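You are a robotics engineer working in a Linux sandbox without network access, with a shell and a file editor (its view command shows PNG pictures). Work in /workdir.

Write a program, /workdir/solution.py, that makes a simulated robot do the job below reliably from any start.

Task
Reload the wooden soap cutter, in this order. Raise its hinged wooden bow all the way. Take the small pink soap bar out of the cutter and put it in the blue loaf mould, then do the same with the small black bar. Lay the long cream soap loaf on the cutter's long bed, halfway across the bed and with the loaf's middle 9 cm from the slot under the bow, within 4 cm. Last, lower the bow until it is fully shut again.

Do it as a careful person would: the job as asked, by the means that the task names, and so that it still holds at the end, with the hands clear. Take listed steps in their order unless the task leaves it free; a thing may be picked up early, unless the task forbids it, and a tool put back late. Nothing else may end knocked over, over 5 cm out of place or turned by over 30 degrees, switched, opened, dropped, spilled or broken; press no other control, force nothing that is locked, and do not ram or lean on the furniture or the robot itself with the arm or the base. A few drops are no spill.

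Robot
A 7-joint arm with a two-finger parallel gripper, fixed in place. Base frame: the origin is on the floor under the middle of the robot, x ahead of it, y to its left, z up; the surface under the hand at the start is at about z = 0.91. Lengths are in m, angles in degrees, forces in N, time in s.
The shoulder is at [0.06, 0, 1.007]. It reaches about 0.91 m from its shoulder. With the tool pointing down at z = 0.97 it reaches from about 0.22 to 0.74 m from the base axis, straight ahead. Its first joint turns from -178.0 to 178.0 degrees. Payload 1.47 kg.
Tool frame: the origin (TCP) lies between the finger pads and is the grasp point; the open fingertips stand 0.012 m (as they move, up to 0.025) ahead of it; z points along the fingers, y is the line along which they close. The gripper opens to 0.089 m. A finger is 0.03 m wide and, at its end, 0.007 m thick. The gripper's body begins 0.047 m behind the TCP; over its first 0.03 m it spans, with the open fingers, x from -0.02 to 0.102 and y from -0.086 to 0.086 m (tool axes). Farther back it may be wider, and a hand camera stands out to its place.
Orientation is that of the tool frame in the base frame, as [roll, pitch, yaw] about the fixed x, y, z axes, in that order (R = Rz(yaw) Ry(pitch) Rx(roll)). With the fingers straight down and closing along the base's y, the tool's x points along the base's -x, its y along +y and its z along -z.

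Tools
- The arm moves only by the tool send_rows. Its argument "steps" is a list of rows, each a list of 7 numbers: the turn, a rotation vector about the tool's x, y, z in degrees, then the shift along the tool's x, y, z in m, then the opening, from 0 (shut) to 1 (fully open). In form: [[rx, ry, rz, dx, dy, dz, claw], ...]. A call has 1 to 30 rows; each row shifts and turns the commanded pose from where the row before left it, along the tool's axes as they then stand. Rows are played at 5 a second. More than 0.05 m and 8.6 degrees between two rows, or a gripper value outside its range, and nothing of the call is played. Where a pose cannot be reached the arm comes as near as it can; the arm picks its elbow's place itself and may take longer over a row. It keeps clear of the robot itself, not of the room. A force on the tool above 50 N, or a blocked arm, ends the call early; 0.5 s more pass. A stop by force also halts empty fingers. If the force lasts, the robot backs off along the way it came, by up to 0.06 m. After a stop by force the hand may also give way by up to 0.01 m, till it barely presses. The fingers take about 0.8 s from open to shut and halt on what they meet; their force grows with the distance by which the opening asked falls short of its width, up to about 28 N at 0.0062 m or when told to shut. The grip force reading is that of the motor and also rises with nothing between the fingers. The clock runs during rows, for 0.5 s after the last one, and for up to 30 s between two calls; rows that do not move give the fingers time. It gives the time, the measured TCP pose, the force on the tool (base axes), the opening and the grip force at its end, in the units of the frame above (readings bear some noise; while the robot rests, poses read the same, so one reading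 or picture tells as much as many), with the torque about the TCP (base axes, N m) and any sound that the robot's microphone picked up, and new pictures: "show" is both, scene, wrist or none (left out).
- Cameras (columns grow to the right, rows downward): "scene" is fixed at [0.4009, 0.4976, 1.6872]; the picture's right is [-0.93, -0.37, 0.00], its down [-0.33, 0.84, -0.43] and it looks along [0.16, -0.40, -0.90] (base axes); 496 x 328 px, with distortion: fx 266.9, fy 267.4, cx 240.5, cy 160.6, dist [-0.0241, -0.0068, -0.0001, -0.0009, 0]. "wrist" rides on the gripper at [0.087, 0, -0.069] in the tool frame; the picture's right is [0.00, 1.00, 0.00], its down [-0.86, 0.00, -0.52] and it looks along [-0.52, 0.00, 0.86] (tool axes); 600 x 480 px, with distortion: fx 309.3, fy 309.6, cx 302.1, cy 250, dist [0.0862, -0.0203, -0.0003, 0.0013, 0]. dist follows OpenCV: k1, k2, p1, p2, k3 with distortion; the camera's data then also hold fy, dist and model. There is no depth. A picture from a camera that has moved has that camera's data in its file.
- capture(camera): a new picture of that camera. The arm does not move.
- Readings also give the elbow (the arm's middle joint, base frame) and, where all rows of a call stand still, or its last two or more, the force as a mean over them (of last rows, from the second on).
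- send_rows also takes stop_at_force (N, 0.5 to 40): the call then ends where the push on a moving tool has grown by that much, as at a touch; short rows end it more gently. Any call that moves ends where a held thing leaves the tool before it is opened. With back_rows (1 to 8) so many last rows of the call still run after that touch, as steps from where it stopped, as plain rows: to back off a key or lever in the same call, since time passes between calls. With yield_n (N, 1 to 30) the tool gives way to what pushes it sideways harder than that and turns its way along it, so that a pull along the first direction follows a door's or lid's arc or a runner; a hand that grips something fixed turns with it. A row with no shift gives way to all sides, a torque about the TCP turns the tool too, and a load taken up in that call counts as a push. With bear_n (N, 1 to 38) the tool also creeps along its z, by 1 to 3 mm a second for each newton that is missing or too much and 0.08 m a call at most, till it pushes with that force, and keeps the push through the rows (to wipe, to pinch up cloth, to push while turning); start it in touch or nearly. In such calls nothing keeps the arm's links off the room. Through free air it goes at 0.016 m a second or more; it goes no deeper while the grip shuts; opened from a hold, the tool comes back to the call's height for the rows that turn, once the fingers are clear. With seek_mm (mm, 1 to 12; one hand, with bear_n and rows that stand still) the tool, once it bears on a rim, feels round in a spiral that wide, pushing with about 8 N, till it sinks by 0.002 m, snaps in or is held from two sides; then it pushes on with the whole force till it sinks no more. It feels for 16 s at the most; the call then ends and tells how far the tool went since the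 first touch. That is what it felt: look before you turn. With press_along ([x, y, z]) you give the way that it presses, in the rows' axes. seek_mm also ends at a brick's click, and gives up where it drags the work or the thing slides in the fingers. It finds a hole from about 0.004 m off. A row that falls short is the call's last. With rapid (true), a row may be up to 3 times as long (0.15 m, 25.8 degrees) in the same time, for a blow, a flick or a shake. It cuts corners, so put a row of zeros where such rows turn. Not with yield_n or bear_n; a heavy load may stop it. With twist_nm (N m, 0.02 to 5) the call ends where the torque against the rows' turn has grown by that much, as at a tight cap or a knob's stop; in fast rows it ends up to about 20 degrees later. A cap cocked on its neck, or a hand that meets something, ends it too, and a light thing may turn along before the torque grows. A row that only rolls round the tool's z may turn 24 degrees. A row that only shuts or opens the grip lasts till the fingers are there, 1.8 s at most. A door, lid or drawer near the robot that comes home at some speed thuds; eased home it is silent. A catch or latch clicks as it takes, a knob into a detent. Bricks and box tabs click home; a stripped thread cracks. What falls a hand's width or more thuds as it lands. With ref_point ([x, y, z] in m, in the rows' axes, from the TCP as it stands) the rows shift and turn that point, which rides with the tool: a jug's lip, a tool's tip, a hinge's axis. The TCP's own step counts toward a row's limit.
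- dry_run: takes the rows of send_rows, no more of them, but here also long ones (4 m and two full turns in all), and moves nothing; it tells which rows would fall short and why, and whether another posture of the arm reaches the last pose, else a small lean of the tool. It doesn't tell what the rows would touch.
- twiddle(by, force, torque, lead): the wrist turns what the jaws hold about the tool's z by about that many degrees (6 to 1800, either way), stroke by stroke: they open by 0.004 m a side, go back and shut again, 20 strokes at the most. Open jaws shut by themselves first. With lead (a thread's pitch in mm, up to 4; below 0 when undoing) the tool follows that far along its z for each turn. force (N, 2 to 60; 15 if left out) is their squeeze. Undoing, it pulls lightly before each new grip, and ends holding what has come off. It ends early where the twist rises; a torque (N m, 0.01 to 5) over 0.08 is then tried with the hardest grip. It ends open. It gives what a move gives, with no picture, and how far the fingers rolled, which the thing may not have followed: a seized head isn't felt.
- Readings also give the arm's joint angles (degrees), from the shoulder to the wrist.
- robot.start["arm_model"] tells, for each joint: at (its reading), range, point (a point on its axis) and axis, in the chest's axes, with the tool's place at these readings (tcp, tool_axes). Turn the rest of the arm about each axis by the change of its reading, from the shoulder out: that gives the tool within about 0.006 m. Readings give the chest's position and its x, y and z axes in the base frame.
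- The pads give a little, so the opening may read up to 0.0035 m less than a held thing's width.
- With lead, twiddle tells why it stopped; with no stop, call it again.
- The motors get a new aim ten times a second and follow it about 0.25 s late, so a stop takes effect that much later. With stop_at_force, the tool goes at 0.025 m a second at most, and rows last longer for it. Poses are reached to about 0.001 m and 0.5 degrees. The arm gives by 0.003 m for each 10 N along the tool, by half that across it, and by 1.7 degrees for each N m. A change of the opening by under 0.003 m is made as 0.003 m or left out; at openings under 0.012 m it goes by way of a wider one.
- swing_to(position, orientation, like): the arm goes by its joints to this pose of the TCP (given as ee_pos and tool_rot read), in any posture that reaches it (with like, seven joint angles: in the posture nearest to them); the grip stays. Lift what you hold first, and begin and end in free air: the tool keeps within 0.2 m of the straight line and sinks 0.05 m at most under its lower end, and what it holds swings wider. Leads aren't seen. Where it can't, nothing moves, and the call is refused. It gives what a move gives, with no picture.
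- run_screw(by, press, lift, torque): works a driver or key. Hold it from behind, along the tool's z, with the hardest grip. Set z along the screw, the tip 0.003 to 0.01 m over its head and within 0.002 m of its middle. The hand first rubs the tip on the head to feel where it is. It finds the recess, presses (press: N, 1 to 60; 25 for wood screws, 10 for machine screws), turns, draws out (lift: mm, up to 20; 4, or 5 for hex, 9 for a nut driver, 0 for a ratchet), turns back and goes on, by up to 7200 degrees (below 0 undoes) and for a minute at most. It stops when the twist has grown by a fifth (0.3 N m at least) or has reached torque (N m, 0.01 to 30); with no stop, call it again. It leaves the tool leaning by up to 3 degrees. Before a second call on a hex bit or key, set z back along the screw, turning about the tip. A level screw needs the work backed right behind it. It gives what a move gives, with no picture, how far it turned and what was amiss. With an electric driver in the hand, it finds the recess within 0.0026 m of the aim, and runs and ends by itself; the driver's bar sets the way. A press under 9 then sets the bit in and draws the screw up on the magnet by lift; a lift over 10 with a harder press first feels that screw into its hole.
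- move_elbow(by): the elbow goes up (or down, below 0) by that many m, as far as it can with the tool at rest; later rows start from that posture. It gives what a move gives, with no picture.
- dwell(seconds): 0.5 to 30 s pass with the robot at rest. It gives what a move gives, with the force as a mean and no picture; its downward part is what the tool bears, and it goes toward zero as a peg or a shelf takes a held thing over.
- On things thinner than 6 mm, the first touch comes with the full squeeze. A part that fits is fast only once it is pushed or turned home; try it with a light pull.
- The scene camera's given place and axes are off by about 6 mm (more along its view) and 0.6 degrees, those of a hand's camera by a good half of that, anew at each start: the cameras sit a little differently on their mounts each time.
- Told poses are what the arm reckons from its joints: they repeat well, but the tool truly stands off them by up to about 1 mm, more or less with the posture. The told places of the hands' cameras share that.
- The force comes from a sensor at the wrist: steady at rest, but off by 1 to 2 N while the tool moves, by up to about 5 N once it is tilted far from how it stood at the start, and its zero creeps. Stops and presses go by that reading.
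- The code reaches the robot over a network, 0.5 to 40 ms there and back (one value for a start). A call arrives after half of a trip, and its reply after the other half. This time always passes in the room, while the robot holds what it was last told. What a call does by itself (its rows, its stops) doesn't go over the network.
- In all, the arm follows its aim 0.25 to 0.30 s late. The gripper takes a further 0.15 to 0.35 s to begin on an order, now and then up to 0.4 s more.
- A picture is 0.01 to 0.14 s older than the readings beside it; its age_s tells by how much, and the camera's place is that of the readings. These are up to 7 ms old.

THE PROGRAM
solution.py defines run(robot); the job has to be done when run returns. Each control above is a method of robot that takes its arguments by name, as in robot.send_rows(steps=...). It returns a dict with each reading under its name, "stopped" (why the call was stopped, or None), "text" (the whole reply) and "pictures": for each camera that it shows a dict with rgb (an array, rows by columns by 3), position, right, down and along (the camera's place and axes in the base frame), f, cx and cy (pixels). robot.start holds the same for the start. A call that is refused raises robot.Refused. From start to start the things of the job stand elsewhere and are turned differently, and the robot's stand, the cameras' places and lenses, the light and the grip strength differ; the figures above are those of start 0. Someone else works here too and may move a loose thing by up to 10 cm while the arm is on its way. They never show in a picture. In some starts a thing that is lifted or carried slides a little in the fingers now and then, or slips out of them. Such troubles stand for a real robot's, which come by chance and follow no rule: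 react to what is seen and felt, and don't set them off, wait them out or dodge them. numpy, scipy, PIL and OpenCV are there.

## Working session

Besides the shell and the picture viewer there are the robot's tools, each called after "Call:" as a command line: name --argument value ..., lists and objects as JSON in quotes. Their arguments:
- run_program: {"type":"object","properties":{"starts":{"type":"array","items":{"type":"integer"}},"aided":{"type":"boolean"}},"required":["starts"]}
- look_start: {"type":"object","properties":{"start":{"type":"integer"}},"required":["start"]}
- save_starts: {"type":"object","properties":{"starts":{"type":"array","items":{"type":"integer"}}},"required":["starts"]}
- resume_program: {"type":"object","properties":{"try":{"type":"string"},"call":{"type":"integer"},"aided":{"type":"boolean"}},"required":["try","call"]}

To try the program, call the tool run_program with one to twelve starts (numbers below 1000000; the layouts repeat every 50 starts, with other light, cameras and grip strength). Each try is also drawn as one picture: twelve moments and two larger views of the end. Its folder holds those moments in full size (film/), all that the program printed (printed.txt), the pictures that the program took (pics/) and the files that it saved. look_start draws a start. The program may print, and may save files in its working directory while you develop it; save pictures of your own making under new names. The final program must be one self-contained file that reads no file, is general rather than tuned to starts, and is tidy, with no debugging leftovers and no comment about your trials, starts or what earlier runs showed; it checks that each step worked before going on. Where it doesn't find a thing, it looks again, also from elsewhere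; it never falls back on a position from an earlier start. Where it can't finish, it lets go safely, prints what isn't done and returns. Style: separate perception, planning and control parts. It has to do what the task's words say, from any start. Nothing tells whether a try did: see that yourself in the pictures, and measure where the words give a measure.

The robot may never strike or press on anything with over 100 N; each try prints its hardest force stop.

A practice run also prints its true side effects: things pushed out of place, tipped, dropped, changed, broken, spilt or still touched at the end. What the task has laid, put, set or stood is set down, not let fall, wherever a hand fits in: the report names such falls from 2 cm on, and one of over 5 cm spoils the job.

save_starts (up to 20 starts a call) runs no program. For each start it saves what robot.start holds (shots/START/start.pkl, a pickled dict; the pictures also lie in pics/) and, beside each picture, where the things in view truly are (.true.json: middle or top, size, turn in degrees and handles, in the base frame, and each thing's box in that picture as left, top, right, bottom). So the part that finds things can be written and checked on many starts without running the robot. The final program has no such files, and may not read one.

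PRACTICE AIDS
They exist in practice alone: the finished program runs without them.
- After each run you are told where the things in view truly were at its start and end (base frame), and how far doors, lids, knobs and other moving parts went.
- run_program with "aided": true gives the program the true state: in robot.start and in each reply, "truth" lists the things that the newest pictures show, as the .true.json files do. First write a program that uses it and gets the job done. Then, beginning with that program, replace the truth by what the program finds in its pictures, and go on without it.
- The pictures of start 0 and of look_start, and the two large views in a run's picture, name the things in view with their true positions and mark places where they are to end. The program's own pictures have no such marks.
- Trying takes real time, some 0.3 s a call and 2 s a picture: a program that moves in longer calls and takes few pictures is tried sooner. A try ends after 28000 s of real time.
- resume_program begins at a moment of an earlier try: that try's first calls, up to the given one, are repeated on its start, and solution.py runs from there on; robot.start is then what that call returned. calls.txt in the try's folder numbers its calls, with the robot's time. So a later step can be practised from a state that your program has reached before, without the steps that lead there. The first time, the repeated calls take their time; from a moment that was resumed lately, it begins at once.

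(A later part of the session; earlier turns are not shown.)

```bash
cd /workdir && cat src/20_perception.py
```

```text
# ===================================================================== perception
# A thing is found by its colour, then its model is fitted to the edges in the picture.

FACES = np.array([np.flatnonzero(CORNER_SIGNS[:, axis] == sign) for axis in range(3) for sign in (-1, 1)])
EDGES = np.array([(*np.intersect1d(FACES[a], FACES[b]), a, b)
                  for a, b in itertools.combinations(range(6), 2) if a // 2 != b // 2])

# How freely a fit may shift (m) and turn (degrees) a thing, and turn the bow.
RESTING = np.array([0.03, 0.03, 0.0008, 0.4, 0.4, 15.0, 10.0])
LEANING = np.array([0.03, 0.03, 0.02, 20.0, 20.0, 20.0, 10.0])
GRIPPED = np.array([0.008, 0.0007, 0.008, 0.5, 10.0, 0.5, 10.0])
MOUNTED = np.array([0.004, 0.004, 0.004, 0.3, 0.3, 0.3, 10.0])

# The map of the counter, as seen from above.
MAP_CELL, MAP_CORNER, MAP_SIZE = 0.005, np.array([-0.40, -0.50]), (290, 330)
MAP_POINTS = MAP_CORNER + MAP_CELL * np.dstack(np.meshgrid(*map(np.arange, MAP_SIZE)))

WOOD, FINGERS = "wood", "fingers"
CAMERA_ERROR = {"scene": 0.012, "wrist": 0.004}
WAYS_UP = np.array([turn(X, 0.0), turn(X, 90.0), turn(Y, 90.0)])


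def between(value, low, high, soft):
    return np.clip(np.minimum(value - low, high - value) / soft + 0.5, 0.0, 1.0)


def colour_evidence(name, tint):
    """How much each pixel looks like a thing, from its tint relative to the counter's."""
    red, yellow, light = np.moveaxis(tint, -1, 0)
    green = yellow - 1.4 * red
    if name == WOOD:
        return between(red, -0.07, 0.08, 0.03) * between(yellow, -0.10, 0.11, 0.03) * between(green, -0.07, 0.06, 0.03)
    if name == CUTTER:
        return between(yellow, 0.15, 9.0, 0.10) * between(red, -0.01, 0.40, 0.04)
    if name == MOULD:
        return between(red, -9.0, -0.33, 0.10) * between(yellow, -0.75, -0.10, 0.10)
    if name == PINK:
        return between(green, -0.55, -0.12, 0.08) * between(red, -0.20, 0.30, 0.06) * between(yellow, -0.40, 0.05, 0.06)
    if name == LOAF:
        return (between(green, 0.05, 0.22, 0.04) * between(red, -0.22, 0.01, 0.04)
                * between(yellow, -0.19, 0.15, 0.04) * between(light, -1.2, 9.0, 0.4))
    if name == FINGERS:
        return between(light, -9.0, -0.6, 0.4) * between(yellow, -0.60, 0.20, 0.15)
    return (between(light + 2.8 * np.abs(red + 0.22), -9.0, -0.12, 0.25)
            * between(red, -0.40, 0.30, 0.08) * between(yellow, -9.0, 0.60, 0.2))


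def ray_depths(eye, rays, frames, half):
    """Distance along each ray to the nearest of some boxes; frames may be stacked hypotheses."""
    origin = ((eye - frames[..., None, :3, 3]) @ frames[..., :3, :3]).astype(np.float32)
    along = rays.astype(np.float32) @ frames[..., :3, :3].astype(np.float32)
    inverse_along = 1.0 / (along + np.float32(1e-9))
    middle, reach = -origin * inverse_along, half[:, None].astype(np.float32) * np.abs(inverse_along)
    near, far = middle - reach, middle + reach
    near = np.maximum(np.maximum(near[..., 0], near[..., 1]), near[..., 2])
    far = np.minimum(np.minimum(far[..., 0], far[..., 1]), far[..., 2])
    return np.where((near < far) & (near > 0), near, np.inf).min(axis=-2, initial=np.inf)


class View:
    """A picture without distortion, as tints (red over green, green over blue, lightness)."""

    def __init__(self, picture):
        self.pose = pose_of(np.array([picture[axis] for axis in ("right", "down", "along")]).T,
                            picture["position"])
        self.focal = np.array([picture["f"], picture.get("fy", picture["f"])])
        self.centre = np.array([picture["cx"], picture["cy"]])
        lens = (np.r_[np.c_[np.diag(self.focal), self.centre], [Z]],
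                np.array(picture.get("dist", np.zeros(5)), float))
        rgb = np.asarray(picture["rgb"], np.float32)
        cover = cv2.undistort(np.ones(rgb.shape[:2], np.float32), *lens)
        self.valid = cv2.erode(cover, np.ones((9, 9)), borderValue=0.0)
        red, green, blue = np.moveaxis(np.log(cv2.GaussianBlur(cv2.undistort(rgb, *lens), (0, 0), 0.7) + 6), -1, 0)
        self.tint = np.dstack([red - green, green - blue, (red + green + blue) / 3])
        self.counter_tint = None
        self._evidence = {}

    @property
    def eye(self):
        return self.pose[:3, 3]

    def evidence(self, name):
        if name not in self._evidence:
            tint = cv2.GaussianBlur(self.tint, (0, 0), 0.9) - self.counter_tint
            self._evidence[name] = colour_evidence(name, tint).astype(np.float32)
        return self._evidence[name]

    def project(self, points):
        """Pixels of points; those behind the camera land far outside the picture."""
        local = (points - self.eye) @ self.pose[:3, :3]
        pixels = self.centre + self.focal * local[..., :2] / np.maximum(local[..., 2:], 0.01)
        return np.where(local[..., 2:] > 0.01, pixels, -1e4)

    def rays(self, pixels):
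        rays = np.c_[(pixels - self.centre) / self.focal, np.ones(len(pixels))] @ self.pose[:3, :3].T
        return rays / np.linalg.norm(rays, axis=1, keepdims=True)

    @staticmethod
    def sample(image, pixels):
        """Values of an image at a (rows, columns, 2) array of pixels."""
        return cv2.remap(image, pixels.astype(np.float32), None, cv2.INTER_LINEAR)

    def from_above(self, image, height):
        """The image laid out on the map, taking all in it to be at one height."""
        points = np.dstack([MAP_POINTS, np.full(MAP_POINTS.shape[:2], height)])
        return self.sample(image, self.project(points))

    def wood_tint(self, cells):
        """Commonest tint near that of the counter's wood among some map cells, and how many have it."""
        tints = self.from_above(self.tint, COUNTER)[cells & (self.from_above(self.valid, COUNTER) > 0.9)]
        tint = np.array([0.20, 0.29, 4.6])
        for spread in (0.06, 0.05, 0.04, 0.03, 0.03, 0.03):
            weights = np.exp(-0.5 * (((tints - tint) / (spread, spread, 0.8)) ** 2).sum(axis=1))
            tint = (weights @ tints + 1e-3 * tint) / (weights.sum() + 1e-3)
        return tint, weights.sum()


class Model:
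    """The look of a thing: its boxes, and which of them are the bow's."""

    def __init__(self, name, boxes, on_bow=False):
        self.name, self.boxes = name, boxes
        self.on_bow = np.broadcast_to(on_bow, len(boxes.half))
        corners = self.corners(np.eye(4)).reshape(-1, 3)
        self.middle = (corners.min(axis=0) + corners.max(axis=0)) / 2
        self.radius = np.linalg.norm(np.ptp(corners, axis=0)) / 2

    def frames(self, pose, bow=0.0):
        """Frames of the parts, for one pose or a stack of them."""
        carriers = np.where(self.on_bow[:, None, None], bow_frame(pose, bow)[..., None, :, :],
                            pose[..., None, :, :])
        return carriers @ self.boxes.frames

    def corners(self, pose, bow=0.0):
        return carry(self.frames(pose, bow), CORNER_SIGNS * self.boxes.half[:, None])


MODELS = {CUTTER: Model(CUTTER, CUTTER_WOOD + BOW_WOOD, np.arange(6) >= 3),
          MOULD: Model(MOULD, MOULD_OUTSIDE),
          **{name: Model(name, soap_box(name)) for name in (LOAF, PINK, BLACK)}}
FINGER_MODEL = Model(FINGERS, OPEN_FINGERS.at(inverse(WRIST_CAMERA)))


class Outline:
    """Points on those edges of a model that show in a view, with their outward normals."""

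    def __init__(self, view, model, pose, bow, occluders):
        corners = model.corners(pose, bow)
        faces, middles = corners[:, FACES], corners.mean(axis=1)
        normals = np.cross(faces[:, :, 3] - faces[:, :, 0], faces[:, :, 2] - faces[:, :, 1])
        facing = (np.einsum("pfi,pfi->pf", normals, view.eye - faces.mean(axis=2))
                  * np.einsum("pfi,pfi->pf", normals, faces.mean(axis=2) - middles[:, None]) > 0)
        shown = facing[:, EDGES[:, 2:]].sum(axis=2)
        part, edge = np.nonzero((shown == 1) | (shown == 2) & (model.name in SOAP))
        first, last = (corners[part, EDGES[edge, end]] - view.eye for end in (0, 1))
        plane = np.cross(first, last)
        plane *= -np.sign(np.einsum("ei,ei->e", plane, middles[part] - view.eye))[:, None]
        angle = np.arctan2(np.linalg.norm(plane, axis=1), np.einsum("ei,ei->e", first, last))
        counts = np.clip(angle * view.focal[0] / 5, 2, 50).astype(int)
        which = np.repeat(np.arange(len(part)), counts)
        share = np.concatenate([np.linspace(0.5 / n + 0.03, 0.97 - 0.5 / n, n) for n in counts])
        weights = np.zeros((len(which), corners.shape[0] * 8))
        for end, weight in enumerate((1 - share, share)):
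            weights[np.arange(len(which)), (8 * part + EDGES[edge, end])[which]] = weight
        normal = (plane @ view.pose[:3, :2])[which]
        normal /= np.linalg.norm(normal, axis=1, keepdims=True) + 1e-12
        points = weights @ corners.reshape(-1, 3)
        pixels, distance = view.project(points), np.linalg.norm(points - view.eye, axis=1)
        outer = (shown[part, edge] == 1)[which]

        beside = view.rays(pixels + 4 * normal)
        bare = ~outer | np.isinf(ray_depths(view.eye, beside, model.frames(pose, bow), model.boxes.half))
        bare |= len(corners) == 1
        keep = bare & (view.sample(view.valid, pixels[None])[0] > 0.9)
        for rays in (beside, view.rays(pixels - 4 * normal)):
            keep &= ray_depths(view.eye, rays, occluders.frames, occluders.half) > distance - 0.002
        self.share = (keep & outer).sum() / max((bare & outer).sum(), 1)
        self.weights, self.pixels, self.normal, self.outer = (
            values[keep] for values in (weights, pixels, normal, outer))

    def match(self, view, evidence, radius):
        """How far outside each point the best edge lies, in pixels, and how good it is."""
        steps = np.arange(-radius - 5, radius + 6)
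        across = self.pixels[:, None] + steps[:, None] * self.normal[:, None]
        along = self.normal[:, None, ::-1] * (1.5, -1.5)
        tint = sum(view.sample(view.tint, across + side * along) for side in (-1, 0, 1)) / 3
        likeness = view.sample(evidence, across)
        valid = view.sample(view.valid, across) > 0.9

        def window(values, start, stop):
            return sum(values[:, 4 + offset:values.shape[1] - 4 + offset] for offset in range(start, stop)) / (stop - start)

        contrast = np.linalg.norm((window(tint, -2, 0) - window(tint, 1, 3)) * (2.0, 1.5, 1.0), axis=2)
        inside, outside = window(likeness, -4, -1), window(likeness, 2, 5)
        fitting = np.where(self.outer[:, None], (0.3 + 0.7 * inside) * (1 - 0.8 * outside),
                           0.6 * np.maximum(inside, outside))
        before, here, after = contrast[:, :-2], contrast[:, 1:-1], contrast[:, 2:]
        goodness = ((np.minimum(contrast / 0.25, 1.0) * fitting)[:, 1:-1]
                    * ((here >= before) & (here > after)) * valid[:, 5:-5])
        offsets = steps[5:-5] + 0.5 * (after - before) / np.maximum(2 * here - before - after, 1e-6)
        best = (goodness * np.exp(-0.5 * (steps[5:-5] / (radius + 1)) ** 2)).argmax(axis=1)
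        rows = np.arange(len(best))
        return np.where(goodness[rows, best] > 0, offsets[rows, best], 0.0), goodness[rows, best]


class Fit:
    """A model's pose, fitted from a guess to the edges in a view, and how well they agree."""

    def __init__(self, view, model, guess, bow, occluders, freedom, axes=np.eye(4), radii=(14, 9, 5, 3, 3)):
        pivot = pose_of(axes[:3, :3], guess[:3, 3])

        def placed(change):
            return (pivot @ shift(*change.T[:3]) @ turn(change[..., 3:6]) @ inverse(pivot) @ guess,
                    bow + change[..., 6])

        evidence, change = view.evidence(model.name), np.zeros(7)
        self.quality, self.share, self.doubt = 0.0, 0.0, np.inf
        self.pose, self.bow = guess, bow
        for radius in radii:
            outline = Outline(view, model, self.pose, self.bow, occluders)
            if outline.outer.sum() < 6:
                return
            offsets, goodness = outline.match(view, evidence, radius)
            corners = model.corners(*placed(change + 0.01 * np.diag(freedom))).reshape(7, -1, 3)
            slopes = ((view.project(outline.weights @ corners) - outline.pixels) * outline.normal).sum(axis=2).T / 0.01
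            step = np.zeros(7)
            for scale in np.geomspace(radius, max(radius / 5, 0.8), 5):
                weights = goodness / (1 + ((offsets - slopes @ step) / scale) ** 2) ** 2 / 2.5 ** 2
                certainty = slopes.T * weights @ slopes + np.eye(7)
                step = np.linalg.solve(certainty, slopes.T * weights @ offsets - change / freedom)
            change = change + step * freedom
            self.pose, self.bow = placed(change)
        agreeing = np.minimum(goodness / 0.5, 1.0) * between(np.abs(offsets - slopes @ step), -9.0, 1.8, 1.5)
        self.support = agreeing[outline.outer].sum() / (outline.outer.sum() + 3)
        self.fill = colour_fill(view, model, self.pose, self.bow, occluders)
        self.quality = (2 * self.support + self.fill) / 3
        self.share = outline.share
        spread = np.sqrt(np.diag(np.linalg.inv(certainty))) * freedom
        self.doubt = np.linalg.norm(spread[:3])


def colour_fill(view, model, pose, bow, occluders):
    """How much of what shows of a model has the thing's colour."""
    spots = np.array(list(itertools.product((-0.7, -0.25, 0.25, 0.7), repeat=3)))
    frames = model.frames(pose, bow)
    pixels = view.project(carry(frames, spots * model.boxes.half[:, None]).reshape(-1, 3))
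    rays = view.rays(pixels)
    shown = ((view.sample(view.valid, pixels[None])[0] > 0.9)
             & (ray_depths(view.eye, rays, frames, model.boxes.half)
                < ray_depths(view.eye, rays, occluders.frames, occluders.half)))
    return view.sample(view.evidence(model.name), pixels[None])[0][shown].sum() / (shown.sum() + 1)


def match_colour(view, model, middle, radius, occluders, placed, seeds, low, high):
    """Of the poses that `placed` makes from rows, the one that best covers the thing's colour."""
    grid = np.linspace(-radius, radius, 36)
    across = np.linalg.svd([middle - view.eye])[2][1:]
    pixels = view.project(middle + np.dstack(np.meshgrid(grid, grid)) @ across)
    shown = view.sample(view.valid, pixels) > 0.9
    worth = view.sample(view.evidence(model.name), pixels)[shown] - 0.4
    rays = view.rays(pixels[shown])
    hidden_beyond = ray_depths(view.eye, rays, occluders.frames, occluders.half)

    def cost(rows):
        return (ray_depths(view.eye, rays, model.frames(*placed(rows)), model.boxes.half) < hidden_beyond) @ -worth

    poses, bows = placed(minimise(cost, seeds, low, high, rounds=16, tries=12)[0][None])
    return poses[0], bows[0]


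def colour_spots(view, model, allowed, occluders):
    """Places on the map where there is a patch of a thing's colour and size, the likeliest first."""
    size, height = model.radius / MAP_CELL, COUNTER + 0.05
    evidence = view.from_above(view.evidence(model.name) * view.valid, height)
    peaks = cv2.GaussianBlur(evidence, (0, 0), 0.35 * size) - 0.8 * cv2.GaussianBlur(evidence, (0, 0), size)
    cells = allowed & (peaks > 0.08) & (peaks == cv2.dilate(peaks * allowed, np.ones((int(2 * size),) * 2)))
    spots = np.c_[MAP_POINTS[cells], np.full(cells.sum(), height)][np.argsort(-peaks[cells])]
    distances = np.linalg.norm(spots - view.eye, axis=1)
    depths = ray_depths(view.eye, (spots - view.eye) / distances[:, None], occluders.frames, occluders.half)
    return spots[depths > distances - 2 * model.radius]


def find_wall(worth):
    """Frame at the foot of the wall, from the strip of the map that holds the most wood."""
    points, width, best = MAP_POINTS[worth != 0], round(COUNTER_DEPTH / 0.002), (0.0, None)
    for angle in np.arange(-90.0, 135.0, 0.5):
        rows = np.clip(points @ turn(Z, angle)[:2, 0] / 0.002, 0, 700).astype(int)
        running = np.cumsum(np.bincount(rows, worth[worth != 0], 701))[:-1]
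        strips = running[width:] - running[:-width]
        if strips.max() > best[0]:
            best = strips.max(), turn(Z, angle) @ shift((strips.argmax() + width + 1) * 0.002, 0.0, COUNTER)
    return best[1]


class Eyes:
    """Keeps the world up to date from pictures."""

    def __init__(self, world):
        self.world = world
        self.tints = {"scene": [], "wrist": []}
        self.mount, self.mount_quality = WRIST_CAMERA, 0.6
        self.wood = np.zeros(MAP_POINTS.shape[:2])
        self.counter = np.ones(MAP_POINTS.shape[:2], bool)
        self.errors = {}

    def observe(self, picture, camera, tool, width, wanted=None):
        """Follow the known things and search for the others; gives those that were found."""
        world, view = self.world, self.calibrated(picture, camera, tool, width)
        if world.load and camera == "wrist":
            self.follow_load(view, tool, width)
        the_hand = world.hand(width).grown(0.002).at(tool)
        if sum(map(len, self.tints.values())) <= 6:
            self.map_counter(view, the_hand)
        found = set()
        for name in MODELS:
            if world.load and name == world.load.name:
                continue
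            if camera == "wrist" or name == wanted or name not in (PINK, BLACK, *world.poses):
                fit = self.find(view, name, the_hand + world.things(without=(name,)), name == wanted)
                if fit:
                    error = fit.doubt + CAMERA_ERROR[camera] * np.linalg.norm(fit.pose[:3, 3] - view.eye)
                    self.note(name, fit, error, name == wanted)
                    found.add(name)
        return found

    def calibrated(self, picture, camera, tool, width):
        """A view whose colours refer to the counter, and whose place to the fingers in it."""
        view = View(picture)
        tint, cells = view.wood_tint(self.counter)
        if cells > 500 or not self.tints[camera]:
            self.tints[camera].append(tint)
        view.counter_tint = np.median(self.tints[camera], axis=0)
        if camera == "wrist":
            if width > FULL_OPENING - 0.0005:
                view.pose = WRIST_CAMERA
                fit = Fit(view, FINGER_MODEL, WRIST_CAMERA, 0.0, NO_BOXES, MOUNTED, WRIST_CAMERA, (20, 12, 7, 4, 3))
                if fit.quality > self.mount_quality:
                    self.mount, self.mount_quality = WRIST_CAMERA @ inverse(fit.pose) @ WRIST_CAMERA, fit.quality
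            view.pose = tool @ self.mount
        return view

    def map_counter(self, view, occluders):
        """Add the wood in a view to the map, the nearer the surer, and place the wall anew."""
        sights = np.dstack([MAP_POINTS, np.full(self.wood.shape, COUNTER)]).reshape(-1, 3) - view.eye
        distances = np.linalg.norm(sights, axis=1)
        clear = np.isinf(ray_depths(view.eye, sights / distances[:, None], occluders.frames, occluders.half))
        worth = view.from_above((view.evidence(WOOD) - 0.08) * view.valid, COUNTER)
        self.wood += worth * (clear / distances ** 2).reshape(worth.shape)
        wall = self.world.wall = find_wall(self.wood)
        if wall is not None:
            self.counter = between((wall[:2, 3] - MAP_POINTS) @ wall[:2, 0], 0.0, COUNTER_DEPTH + 0.02, 0.001) > 0.5

    def note(self, name, fit, error, wanted):
        """Take a fit over, unless it only repeats less well what is known."""
        world = self.world
        if not wanted and name in world.poses and error > self.errors[name]:
            distance, angle = difference(world.poses[name], fit.pose)
            if distance < 3 * error and angle < 5.0:
                return
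        world.move(name, fit.pose)
        self.errors[name] = error
        if name == CUTTER and (fit.share > 0.88 or wanted and abs(fit.bow - world.bow) > 6.0):
            world.bow = float(fit.bow)

    def follow_load(self, view, tool, width):
        """Measure how the load sits between the pads, where it may have sagged or swung."""
        load, occluders = self.world.load, hand(width).grown(0.002).at(tool)
        pads = shift(z=fingertip(width) - 0.012)
        guesses = [tool @ shift(-sag * tool[2, 0], 0.0, -sag * tool[2, 2])
                   @ pads @ turn(Y, swing) @ inverse(pads) @ load.held
                   for sag in (0.0, 0.01, 0.02, 0.03) for swing in (0.0, -10.0, 10.0, -22.0, 22.0)]

        def merit(fit):
            distance, angle = difference(guesses[0], fit.pose)
            return fit.quality - min(12 * distance, 0.1) - min(0.012 * angle, 0.1)

        fit = max((Fit(view, MODELS[load.name], guess, 0.0, occluders, GRIPPED, tool) for guess in guesses), key=merit)
        self.errors[load.name] = np.inf
        if fit.quality > 0.6:
            load.held = inverse(tool) @ fit.pose

    def find(self, view, name, occluders, wanted):
        """The best fit of a thing in a view, if it is good enough to believe."""
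        world, model, allowed = self.world, MODELS[name], self.counter
        best, to_beat = None, 0.55 if name not in (PINK, BLACK, *world.poses) else 0.65
        if name in world.poses:
            last = world.poses[name]
            fit = Fit(view, model, last, world.bow, occluders, RESTING if world.lies_flat(name) else LEANING)
            if wanted:
                believed = fit.quality > (0.5 if difference(last, fit.pose)[0] < 0.004 else 0.65)
            else:
                believed = fit.quality > 0.75 and fit.share > 0.4
            if believed and fit.doubt < 0.006:
                best, to_beat = fit, max(to_beat, self.merit(name, fit, 1.0) + 0.02)
            if not wanted and (best or fit.share < 0.7):
                return best
            if not wanted:
                allowed = allowed & (np.linalg.norm(MAP_POINTS - last[:2, 3], axis=2) < 0.1 + model.radius)
        elif name in (PINK, BLACK) and not wanted:
            allowed = world.is_over(CUTTER, np.dstack([MAP_POINTS, 0 * self.wood]))

        spots = colour_spots(view, model, allowed, occluders)[:3 if name in SOAP else 1]
        for leaning in (False, True):
            if leaning and not (wanted and name in SOAP and to_beat < 0.8):
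                break
            for spot, way in itertools.product(spots, WAYS_UP if name in SOAP else WAYS_UP[:1]):
                fit = self.fit_at(view, name, spot, way, leaning, occluders)
                if self.merit(name, fit, fit.share) > to_beat and fit.doubt < 0.012:
                    best, to_beat = fit, self.merit(name, fit, fit.share)
        return best

    def merit(self, name, fit, share):
        """A fit's quality, less for what is hidden and for lying in an unusual way."""
        unusual = 0.0
        if name in SOAP:
            distance, angle = difference(fit.pose, self.world.resting(name, fit.pose))
            unusual = 0.05 * (1 - abs(fit.pose[2, 2])) + 0.08 * min(max(distance / 0.006, angle / 6.0), 1.0) ** 2
        return fit.quality - 0.3 * (1 - share) - unusual

    def fit_at(self, view, name, spot, way, leaning, occluders):
        """Fit of a thing about a spot, one way up; it lies flat unless it is `leaning`."""
        model, period = MODELS[name], 360.0 if name == CUTTER else 180.0

        def placed(rows):
            x, y, yaw, bow, gap, pitch, roll = rows.T
            poses = shift(x, y, COUNTER) @ turn(Z, yaw) @ turn(X, pitch) @ turn(Y, roll) @ way @ shift(*-model.middle[:2])
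            if name in SOAP:
                poses[:, 2, 3] = self.world.surface(poses[:, :3, 3]) + extent(poses, SOAP[name], Z) + gap
            return poses, bow

        sight, play = (spot - view.eye) / (spot - view.eye)[2], 0.03 + 0.25 * model.radius
        seeds = [(*(spot + rise * sight)[:2], yaw, bow, 0.0, 0.0, 0.0)
                 for rise in ((-0.025, 0.025) if name in SOAP else (0.0,))
                 for yaw in np.arange(0.0, period, 30.0)
                 for bow in ((BOW_SHUT, BOW_OPEN) if name == CUTTER else (0.0,))]
        low = np.r_[spot[:2] - play, -30.0, BOW_SHUT, np.array([0.0, -50.0, -50.0]) * leaning]
        high = np.r_[spot[:2] + play, period, BOW_OPEN, np.array([0.07, 50.0, 50.0]) * leaning]
        pose, bow = match_colour(view, model, spot, model.radius + play / 2, occluders, placed, seeds, low, high)
        return Fit(view, model, pose, bow, occluders, LEANING if leaning else RESTING)
```

```bash
cd /workdir && cat src/40_control.py src/50_job.py; cat dev/harness.py
```

```text
# ======================================================================== control


class Setback(Exception):
    """A step went wrong and may be tried again."""


class Impasse(Exception):
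    """The job cannot go on."""


class Arm:
    """Moves the tool along poses, each move counted from where the tool was last read."""

    def __init__(self, robot):
        self.robot = robot
        self.opening = FULL_OPENING
        self._read(robot.start)

    def _read(self, reply):
        self.reply = reply
        rotation = Rotation.from_euler("xyz", reply["tool_rot"], degrees=True)
        self.pose = pose_of(rotation.as_matrix(), reply["ee_pos"])
        self.width = reply["grip_width"]
        self.force = np.array(reply.get("mean force", reply["wrist_force"]), float)
        self.last_joint = reply["joint angles"][-1]

    def _stand_still(self, **options):
        self._read(self.robot.send_rows(steps=[[0.0] * 6 + [self.opening / FULL_OPENING]], **options))

    def picture(self, camera):
        self._stand_still(show=camera)
        return self.reply["pictures"][camera]

    def follow(self, poses, **guard):
        """Play the poses as rows.  False if the arm was stopped or fell short on the way."""
        steps = inverse(np.r_[self.pose[None], poses[:-1]]) @ poses
        rows = np.c_[turn_vector(steps), steps[:, :3, 3], np.full(len(steps), self.opening / FULL_OPENING)]
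        for part in np.array_split(rows, -(-len(rows) // 30)):
            self._read(self.robot.send_rows(steps=part.tolist(), **guard))
            if self.reply["stopped"] or "out of reach" in self.reply["text"]:
                return False
        return True

    def slide(self, goal, step=0.015):
        """Go straight to a pose through free air, and come to rest there."""
        return self.follow(np.r_[straight(self.pose, goal, step), goal[None]])

    def feel_towards(self, goal, force, slow_for=0.012):
        """Go straight to a pose, the last stretch slowly.  False if a touch ends it sooner."""
        way = straight(self.pose, goal, 0.002)
        slow = min(len(way), round(slow_for / 0.002))
        return self.follow(np.r_[way[:-slow][::-3][::-1], way[-slow:]], stop_at_force=force)

    def grip(self, opening):
        self.opening = min(opening, FULL_OPENING)
        self._stand_still()

    def holds(self, width, slack=0.0045):
        return self.opening == 0.0 and abs(self.width - width) < slack

    def lift_elbow(self):
        """Bring the elbow back on top if it has wandered to one side."""
        outward = carry(self.pose, [(0.0, 0.0, -FLANGE_TO_TCP)])[0] - SHOULDER
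        sideways = np.cross(Z, outward) / np.hypot(*outward[:2])
        if abs((self.reply["elbow"] - SHOULDER) @ sideways) > 0.04:
            try:
                self._read(self.robot.move_elbow(by=0.15))
            except self.robot.Refused:
                pass

# ======================================================================== the job

TRIES = 7
BOW_MARKS = (BOW_SHUT, 24.0, 47.0, BOW_OPEN)
OVERVIEWS = from_polar([(azimuth, 0.33, 1.27, 0.0, -40.0, 0.0) for azimuth in (35.0, 0.0, 70.0)])


class Job:
    def __init__(self, robot):
        self.arm = Arm(robot)
        self.world = World(shift(*robot.start["pictures"]["scene"]["position"]))
        self.eyes = Eyes(self.world)
        self.steps = self.steps_for((PINK, BLACK, LOAF))

    # ---------------------------------------------------------------- looking

    def glance(self, camera="wrist", wanted=None):
        """Bring the world up to date from one picture; gives the things that were found."""
        picture = self.arm.picture(camera)
        return self.eyes.observe(picture, camera, self.arm.pose, self.arm.width, wanted)

    def inspect(self, name):
        """Find a thing from close by, from elsewhere if it does not show; gives all that showed with it."""
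        viewpoints = []
        for overview in (None, None, *OVERVIEWS):
            if overview is not None:
                self.travel(overview)
                if name not in self.glance(wanted=name) and name not in self.glance("scene", name):
                    continue
            if name in self.world.poses and self.world.wall is not None:
                self.travel(plan_look(self.world, name, self.arm.pose, viewpoints))
                self.arm.lift_elbow()
                found = self.glance(wanted=name)
                if name in found:
                    return found
                viewpoints.append(self.arm.pose @ WRIST_CAMERA)
                self.glance("scene", name)
        raise Impasse(f"the {name} is nowhere to be seen")

    def survey(self):
        self.glance("scene")
        self.glance()
        for name in (CUTTER, MOULD, LOAF):
            self.persist(self.inspect, name)

    # ----------------------------------------------------------------- moving

    def travel(self, goal):
        route, cost = plan_route(self.world, self.arm.pose, self.arm.last_joint, self.arm.width, goal)
        if cost >= FORBIDDEN:
            raise Setback("there is no free way")
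        self.check_move(self.arm.follow(route))

    def approach(self, name, offset):
        """Go to a pose that is given in the frame of a thing, and see that the thing is still there."""
        def goal():
            return (self.world.bow_frame() if name == CUTTER else self.world.poses[name]) @ offset

        expected = goal()
        self.travel(expected)
        if name not in self.glance(wanted=name):
            self.inspect(name)
            self.travel(goal())
        if has_moved(expected, goal()):
            raise Setback(f"the {name} is not where it was")

    def check_move(self, completed, trouble=None):
        self.check_load()
        if not completed:
            self.world.dead_ends.append(self.arm.pose)
            raise Setback(trouble or self.arm.reply["stopped"] or "a pose was out of reach")

    def check_load(self):
        load = self.world.load
        if load and not self.arm.holds(load.width):
            self.world.let_go(self.arm.pose)
            raise Setback(f"the {load.name} slipped out of the fingers")

    def get_clear(self):
        """After a setback: let go of what is not carried, and back out into free air."""
        if not self.world.load:
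            self.arm.grip(min(self.arm.width + PICK_PLAY, FULL_OPENING))
        way_out = plan_way_out(self.world, self.arm.pose, self.arm.width)
        self.arm.slide(way_out, 0.008)

    def persist(self, step, *arguments):
        """Carry out a step, trying again after setbacks."""
        for _ in range(TRIES):
            try:
                return step(*arguments)
            except Setback as setback:
                reason = str(setback)
                print(f"Trying again: {reason}.")
                self.get_clear()
        raise Impasse(reason)

    # ---------------------------------------------------------------- the bow

    def turn_bow(self, goal):
        """Turn the bow, stroke by stroke, until it is felt and seen to be at its stop."""
        way = 1 if goal == BOW_OPEN else -1
        self.inspect(CUTTER)
        for push, tolerance in ((2.2, 1.5), (4.0, 3.5)):
            for mark in BOW_MARKS[::way]:
                if mark == goal or (mark - self.world.bow) * way > 8.0:
                    self.grip_bow(mark)
                    if mark == goal:
                        self.bow_to_stop(goal, way, push)
                    else:
                        self.swing_bow(mark)
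                    self.arm.grip(BOW_OPENING)
                    self.check_move(self.arm.slide(self.arm.pose @ shift(z=-APPROACH)))
            self.inspect(CUTTER)
            if (goal - self.world.bow) * way < tolerance:
                return
        raise Setback("the bow is not at its stop")

    def grip_bow(self, end):
        world = self.world
        grip, cost = plan_stroke(world, world.bow, end)
        if cost >= FORBIDDEN:
            raise Setback("the bow cannot be reached")
        self.arm.grip(BOW_OPENING)
        self.approach(CUTTER, grip @ shift(z=-APPROACH))
        self.reach_for(world.bow_frame() @ grip, BOW_WIDTH, "bow")

    def swing_bow(self, end):
        """Turn the gripped bow about its hinge; gives the force that it pushes back with."""
        world, arm = self.world, self.arm
        angles = np.r_[np.linspace(world.bow, end, int(abs(end - world.bow) / 1.5) + 2)[1:], end, end]
        arc = bow_frame(world.poses[CUTTER], angles) @ inverse(world.bow_frame()) @ arm.pose
        if not arm.follow(arc, stop_at_force=14.0):
            raise Setback("the bow is blocked")
        if not arm.holds(BOW_WIDTH):
            raise Setback("the bow slipped out of the fingers")
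        world.bow = end
        hinge = world.bow_frame()
        shutting = np.cross(arm.pose[:3, 3] - hinge[:3, 3], hinge[:3, 1])
        return arm.force @ shutting / np.linalg.norm(shutting)

    def bow_to_stop(self, stop, way, push):
        """Turn the gripped bow on in small steps until it pushes back harder by `push`."""
        friction = way * self.swing_bow(stop - way * np.clip((stop - self.world.bow) * way - 2.0, 0.0, 3.0))
        for beyond in np.linspace(0.0, 3.0, 6):
            if way * self.swing_bow(stop + way * beyond) > friction + push:
                break
        self.world.bow = stop

    def reach_for(self, grasp, width, name):
        """From just behind a grasp, go in and shut the fingers on something of that width."""
        self.check_move(self.arm.slide(grasp @ shift(z=-APPROACH + 0.005)))
        arrived = self.arm.feel_towards(grasp, force=4.0) or difference(self.arm.pose, grasp)[0] < 0.003
        self.check_move(arrived, f"the fingers met something on their way to the {name}")
        self.arm.grip(0.0)
        if not self.arm.holds(width, slack=0.008):
            raise Setback(f"the fingers did not get hold of the {name}")

    # --------------------------------------------------------------- the soap

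    def is_in_place(self, name):
        """Look whether a piece of soap is in its place, and find it if it is not."""
        if name not in self.inspect(holder_of(name)) or not self.world.in_place(name):
            self.inspect(name)
        return self.world.in_place(name)

    def move_soap(self, name):
        """Take a piece of soap to its place, by way of the counter if it needs a new grip."""
        for _ in range(4):
            if not self.world.load:
                if self.is_in_place(name):
                    return
                self.pick_up(name)
            self.set_down()
        raise Setback(f"the {name} does not stay in its place")

    def pick_up(self, name):
        world, arm = self.world, self.arm
        axis, grasp, cost = plan_pick(world, name)
        if cost >= FORBIDDEN:
            raise Setback(f"the {name} cannot be gripped where it is")
        width, grip = 2 * SOAP[name][axis], inverse(world.poses[name]) @ grasp
        arm.grip(width + PICK_PLAY)
        self.approach(name, grip @ shift(z=-APPROACH))
        self.reach_for(world.poses[name] @ grip, width, name)
        world.take(name, axis, arm.pose, arm.width)
        self.check_move(arm.slide(shift(z=APPROACH) @ arm.pose, 0.01))
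        self.glance()

    def set_down(self):
        world, arm = self.world, self.arm
        name, holder = world.load.name, holder_of(world.load.name)
        place = plan_set_down(world, arm.pose)
        self.travel(place.hover)
        if holder not in self.glance(wanted=holder) and not place.parked:
            self.inspect(holder)
            self.travel(place.hover)
        expected, place = place, plan_set_down(world, arm.pose, place)
        if has_moved(expected.tool, place.tool, 0.03):
            raise Setback(f"the place for the {name} is not where it was")
        self.check_move(arm.slide(place.hover))
        self.lower(place)

    def lower(self, place):
        """Lower the load until it rests, let go of it and rise."""
        world, arm = self.world, self.arm
        arm.feel_towards(shift(z=-0.006 * (place.gap < 0.002)) @ place.tool, force=3.5, slow_for=0.02)
        self.check_move(arm.pose[2, 3] - place.tool[2, 3] < 0.007, f"the {world.load.name} met something on its way down")
        arm.grip(place.opening)
        world.let_go(arm.pose)
        self.check_move(arm.slide(shift(z=place.hover[2, 3] - arm.pose[2, 3]) @ arm.pose, 0.008))

    # ---------------------------------------------------------- the whole job

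    def steps_for(self, names):
        return [("raise the bow", self.turn_bow, BOW_OPEN),
                *((f"move the {name} to the {holder_of(name)}", self.move_soap, name) for name in names),
                ("shut the bow", self.turn_bow, BOW_SHUT)]

    def reload(self):
        """Take the steps in their order, look the result over, and mend it once if need be."""
        self.survey()
        for _ in range(2):
            while self.steps:
                self.persist(*self.steps[0][1:])
                self.steps.pop(0)
            astray = [name for name in SOAP if not self.persist(self.is_in_place, name)]
            if not astray:
                return
            self.steps = self.steps_for(astray)
        raise Impasse("the soap does not stay in its place")

    def finish(self):
        """Set down whatever is still carried, and move the hand clear."""
        try:
            if self.world.load:
                place = plan_set_down(self.world, self.arm.pose, park=True)
                self.travel(place.hover)
                self.lower(place)
            self.travel(OVERVIEWS[0])
        except Setback:
            self.get_clear()


def run(robot):
    job = Job(robot)
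    try:
        job.reload()
        print("The cutter is reloaded.")
    except (Impasse, robot.Refused) as reason:
        undone = "; ".join(step[0] for step in job.steps) or "the last check"
        print(f"Stopped, as {reason}. Not done: {undone}.")
    job.finish()

# ---- development harness (not part of the solution) ----
import pickle as _pickle, time as _time, traceback as _tb
np.set_printoptions(precision=4, suppress=True, linewidth=220)
_print, _TRACE = print, []
def print(*a):
    line = ' '.join(map(str, a)); _TRACE.append(line)
    if not line.startswith(' '): _print(f'[{_CALLS[0]}]', line[:900])
_NAMES = {PINK: 'pink clay soap bar', BLACK: 'charcoal soap bar', LOAF: 'oat soap loaf', MOULD: 'silicone loaf mould'}
_BASEX = {(0.584, -0.011): 0.74, (0.65, -0.006): 0.747, (0.459, 0.38): 0.75, (0.584, 0.06): 0.754, (0.634, 0.123): 0.8, (0.393, 0.504): 0.792, (0.634, 0.1): 0.79, (0.616, -0.006): 0.745, (0.429, 0.421): 0.75, (0.533, 0.454): 0.8, (0.414, 0.406): 0.75, (0.633, -0.006): 0.746, (0.424, 0.473): 0.79, (0.684, -0.018): 0.84, (0.562, 0.044): 0.79, (0.526, -0.01): 0.745, (0.438, 0.359): 0.75, (0.584, 0.093): 0.76, (0.594, 0.044): 0.79, (0.634, 0.077): 0.8, (0.368, 0.528): 0.8, (0.678, -0.006): 0.75, (0.634, 0.041): 0.79, (0.739, -0.056): 0.84, (0.454, 0.446): 0.84, (0.508, 0.389): 0.8, (0.508, 0.459): 0.84, (0.53, 0.451): 0.79, (0.543, 0.424): 0.85, (0.684, 0.085): 0.84, (0.386, 0.511): 0.79, (0.411, 0.485): 0.8, (0.413, 0.554): 0.85, (0.529, -0.007): 0.74, (0.498, 0.47): 0.85, (0.53, -0.007): 0.745, (0.375, 0.438): 0.79, (0.455, 0.518): 0.8}
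_TRUTH, _LOG, _CALLS = {}, [], [0]


def _true_pose(name, T, guess=None):
    if name == CUTTER:
        b = T.get('cutter bow')
        if b is None: return None
        ax = b['axis']
        return shift(*b['pivot'][:2], COUNTER) @ turn(Z, np.degrees(np.arctan2(-ax[0], ax[1])))
    t = T.get(_NAMES[name])
    if t is None: return None
    if name == MOULD: return shift(*t['centre'][:2], COUNTER) @ turn(Z, t['yaw'] + 90)
    if t.get('tilt', 0) > 45 and guess is not None:
        return pose_of(guess[:3, :3], t['centre'])
    return shift(*t['centre']) @ turn(Z, t['yaw'] + (90 if name == LOAF else 0))


class _Spy:
    def __init__(self, robot):
        self._r, self.start, self.Refused = robot, robot.start, robot.Refused
        self._note(robot.start)
    def _note(self, r):
        self.last = r
        now = {t['name']: t for t in r.get('truth', [])}
        for k, t in now.items():
            o = _TRUTH.get(k)
            if o and 'centre' in t and k != 'lid' and 'moves' not in t and np.linalg.norm(np.subtract(o['centre'], t['centre'])) > 0.012 and not (_JOB and _JOB[0].world.load and _NAMES[_JOB[0].world.load.name] == k):
                print('      TRUTH moved', k, o['centre'], o.get('yaw'), '->', t)
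        _TRUTH.update(now)
    def __getattr__(self, k):
        def call(**kw):
            r = getattr(self._r, k)(**kw); _CALLS[0] += 1; self._note(r)
            if 'show' not in kw:
                extra = [l for l in r['text'].split('\n') if not l.startswith(('t:', 'ee_pos', 'tool_rot', 'wrist_force', 'ft_torque', 'grip_', 'joint', 'elbow', 'chest', 'truth'))]
                import inspect as _i
                who = '<'.join(f.function for f in _i.stack()[2:5])
                print(f"  {_CALLS[0]} t{r['t']} {who} n{len(kw.get('steps', []))} p{r['ee_pos']} F{r['wrist_force']} w{r['grip_width']} q{[round(x) for x in r['joint angles']]} e{[round(x, 2) for x in r['elbow']]}", ' '.join(extra)[:150])
            return r
        return call


_JOB = []
if _MODE == 'truth':
    class Eyes:
        def __init__(self, world): self.world = world
        def observe(self, picture, camera, tool, width, wanted):
            w = self.world; T = {t['name']: t for t in _SPY[0].last['truth']}; found = set()
            if w.wall is None and 'cutter bow' in _TRUTH:
                c = _true_pose(CUTTER, _TRUTH); yaw = round(np.degrees(np.arctan2(c[1, 0], c[0, 0])) / 45) * 45
                w.wall = turn(Z, yaw) @ shift(_BASEX[min(_BASEX, key=lambda k: np.hypot(*(k - c[:2, 3])))] + 0.09, 0, COUNTER)
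            for name in (CUTTER, MOULD, LOAF, PINK, BLACK):
                if w.load and w.load.name == name:
                    if _NAMES[name] in T:
                        new = carry(inverse(tool), [T[_NAMES[name]]['centre']])[0]
                        print('      in hand', name, w.load.held[:3, 3], '->', new, T[_NAMES[name]]['tilt'])
                        w.load.held = pose_of(w.load.held[:3, :3], new)
                    continue
                p = _true_pose(name, T, w.poses.get(name))
                if p is not None:
                    w.poses[name] = p; found.add(name)
                    if name == CUTTER: w.bow = T['cutter bow']['now']
            return found

_observe = Eyes.observe
def _logged(self, picture, camera, tool, width, wanted):
    w = self.world
    snap = lambda: dict(poses={k: v.copy() for k, v in w.poses.items()}, bow=w.bow, wall=w.wall, load=w.load and (w.load.name, w.load.axis, w.load.held.copy()))
    before = snap(); t0 = _time.process_time()
    found = _observe(self, picture, camera, tool, width, wanted)
    T = {t['name']: t for t in _SPY[0].last.get('truth', [])}
    import inspect as _i
    who = _i.stack()[2].function
    pic = dict(picture); pic['png'] = cv2.imencode('.png', np.asarray(pic.pop('rgb'), np.uint8)[:, :, ::-1])[1]
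    _LOG.append(dict(call=_CALLS[0], who=who, picture=pic, camera=camera, tool=tool, width=width, wanted=wanted, before=before, after=snap(), found=set(found), truth=T, all_truth=dict(_TRUTH)))
    out = ''
    for name in sorted(found):
        if name in w.poses:
            p = w.poses[name]; q = _true_pose(name, T, p)
            if q is None or _MODE == 'truth': out += f' {name}({p[0,3]:.3f},{p[1,3]:.3f},{p[2,3]:.3f})'
            else: out += f" {name}[{' '.join(f'{1000*x:.0f}' for x in p[:3,3]-q[:3,3])} {wrap(turn_vector(p @ inverse(q))[2], 180):.0f}d]"
    if w.load and _MODE != 'truth' and _NAMES[w.load.name] in T: out += f" held err {np.round(1000*((tool @ w.load.held)[:3,3]-T[_NAMES[w.load.name]]['centre']))}"
    print(f"    {_CALLS[0]} see {camera} in {who} want {wanted}:{out} bow {w.bow:.1f}/{T.get('cutter bow', {}).get('now')} cpu {_time.process_time()-t0:.1f}")
    return found
Eyes.observe = _logged

def _traced(name, show):
    f = globals()[name]
    def g(*a, **k):
        t0 = _time.process_time(); r = f(*a, **k); print(f'    {name}: {show(r)} cpu {_time.process_time()-t0:.1f}'); return r
    globals()[name] = g
_tilt = lambda p: f'tilt {np.degrees(np.arccos(-p[2,2])):.0f}'
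_traced('plan_pick', lambda r: f'axis {r[0]} cost {r[2]:.1f} ' + (_tilt(r[1]) if r[1] is not None else ''))
_traced('plan_set_down', lambda r: f'row {r.row} cost {r.cost:.1f} {_tilt(r.tool)} z {r.tool[2,3]:.4f} open {r.opening:.4f} parked {r.parked}')
_traced('plan_stroke', lambda r: f'cost {r[1]:.1f}')
_traced('plan_route', lambda r: f'rows {len(r[0])} cost {r[1]:.1f}')
_init = Job.__init__
def _job_init(self, robot): _init(self, robot); _JOB[:] = [self]
Job.__init__ = _job_init
_run, _SPY = run, []
def run(robot):
    _SPY[:] = [_Spy(robot)]
    try: _run(_SPY[0])
    except Exception: print(_tb.format_exc())
    _pickle.dump(_LOG, open('log.pkl', 'wb'))
    open('trace.txt', 'w').write('\n'.join(_TRACE) + '\n')
```

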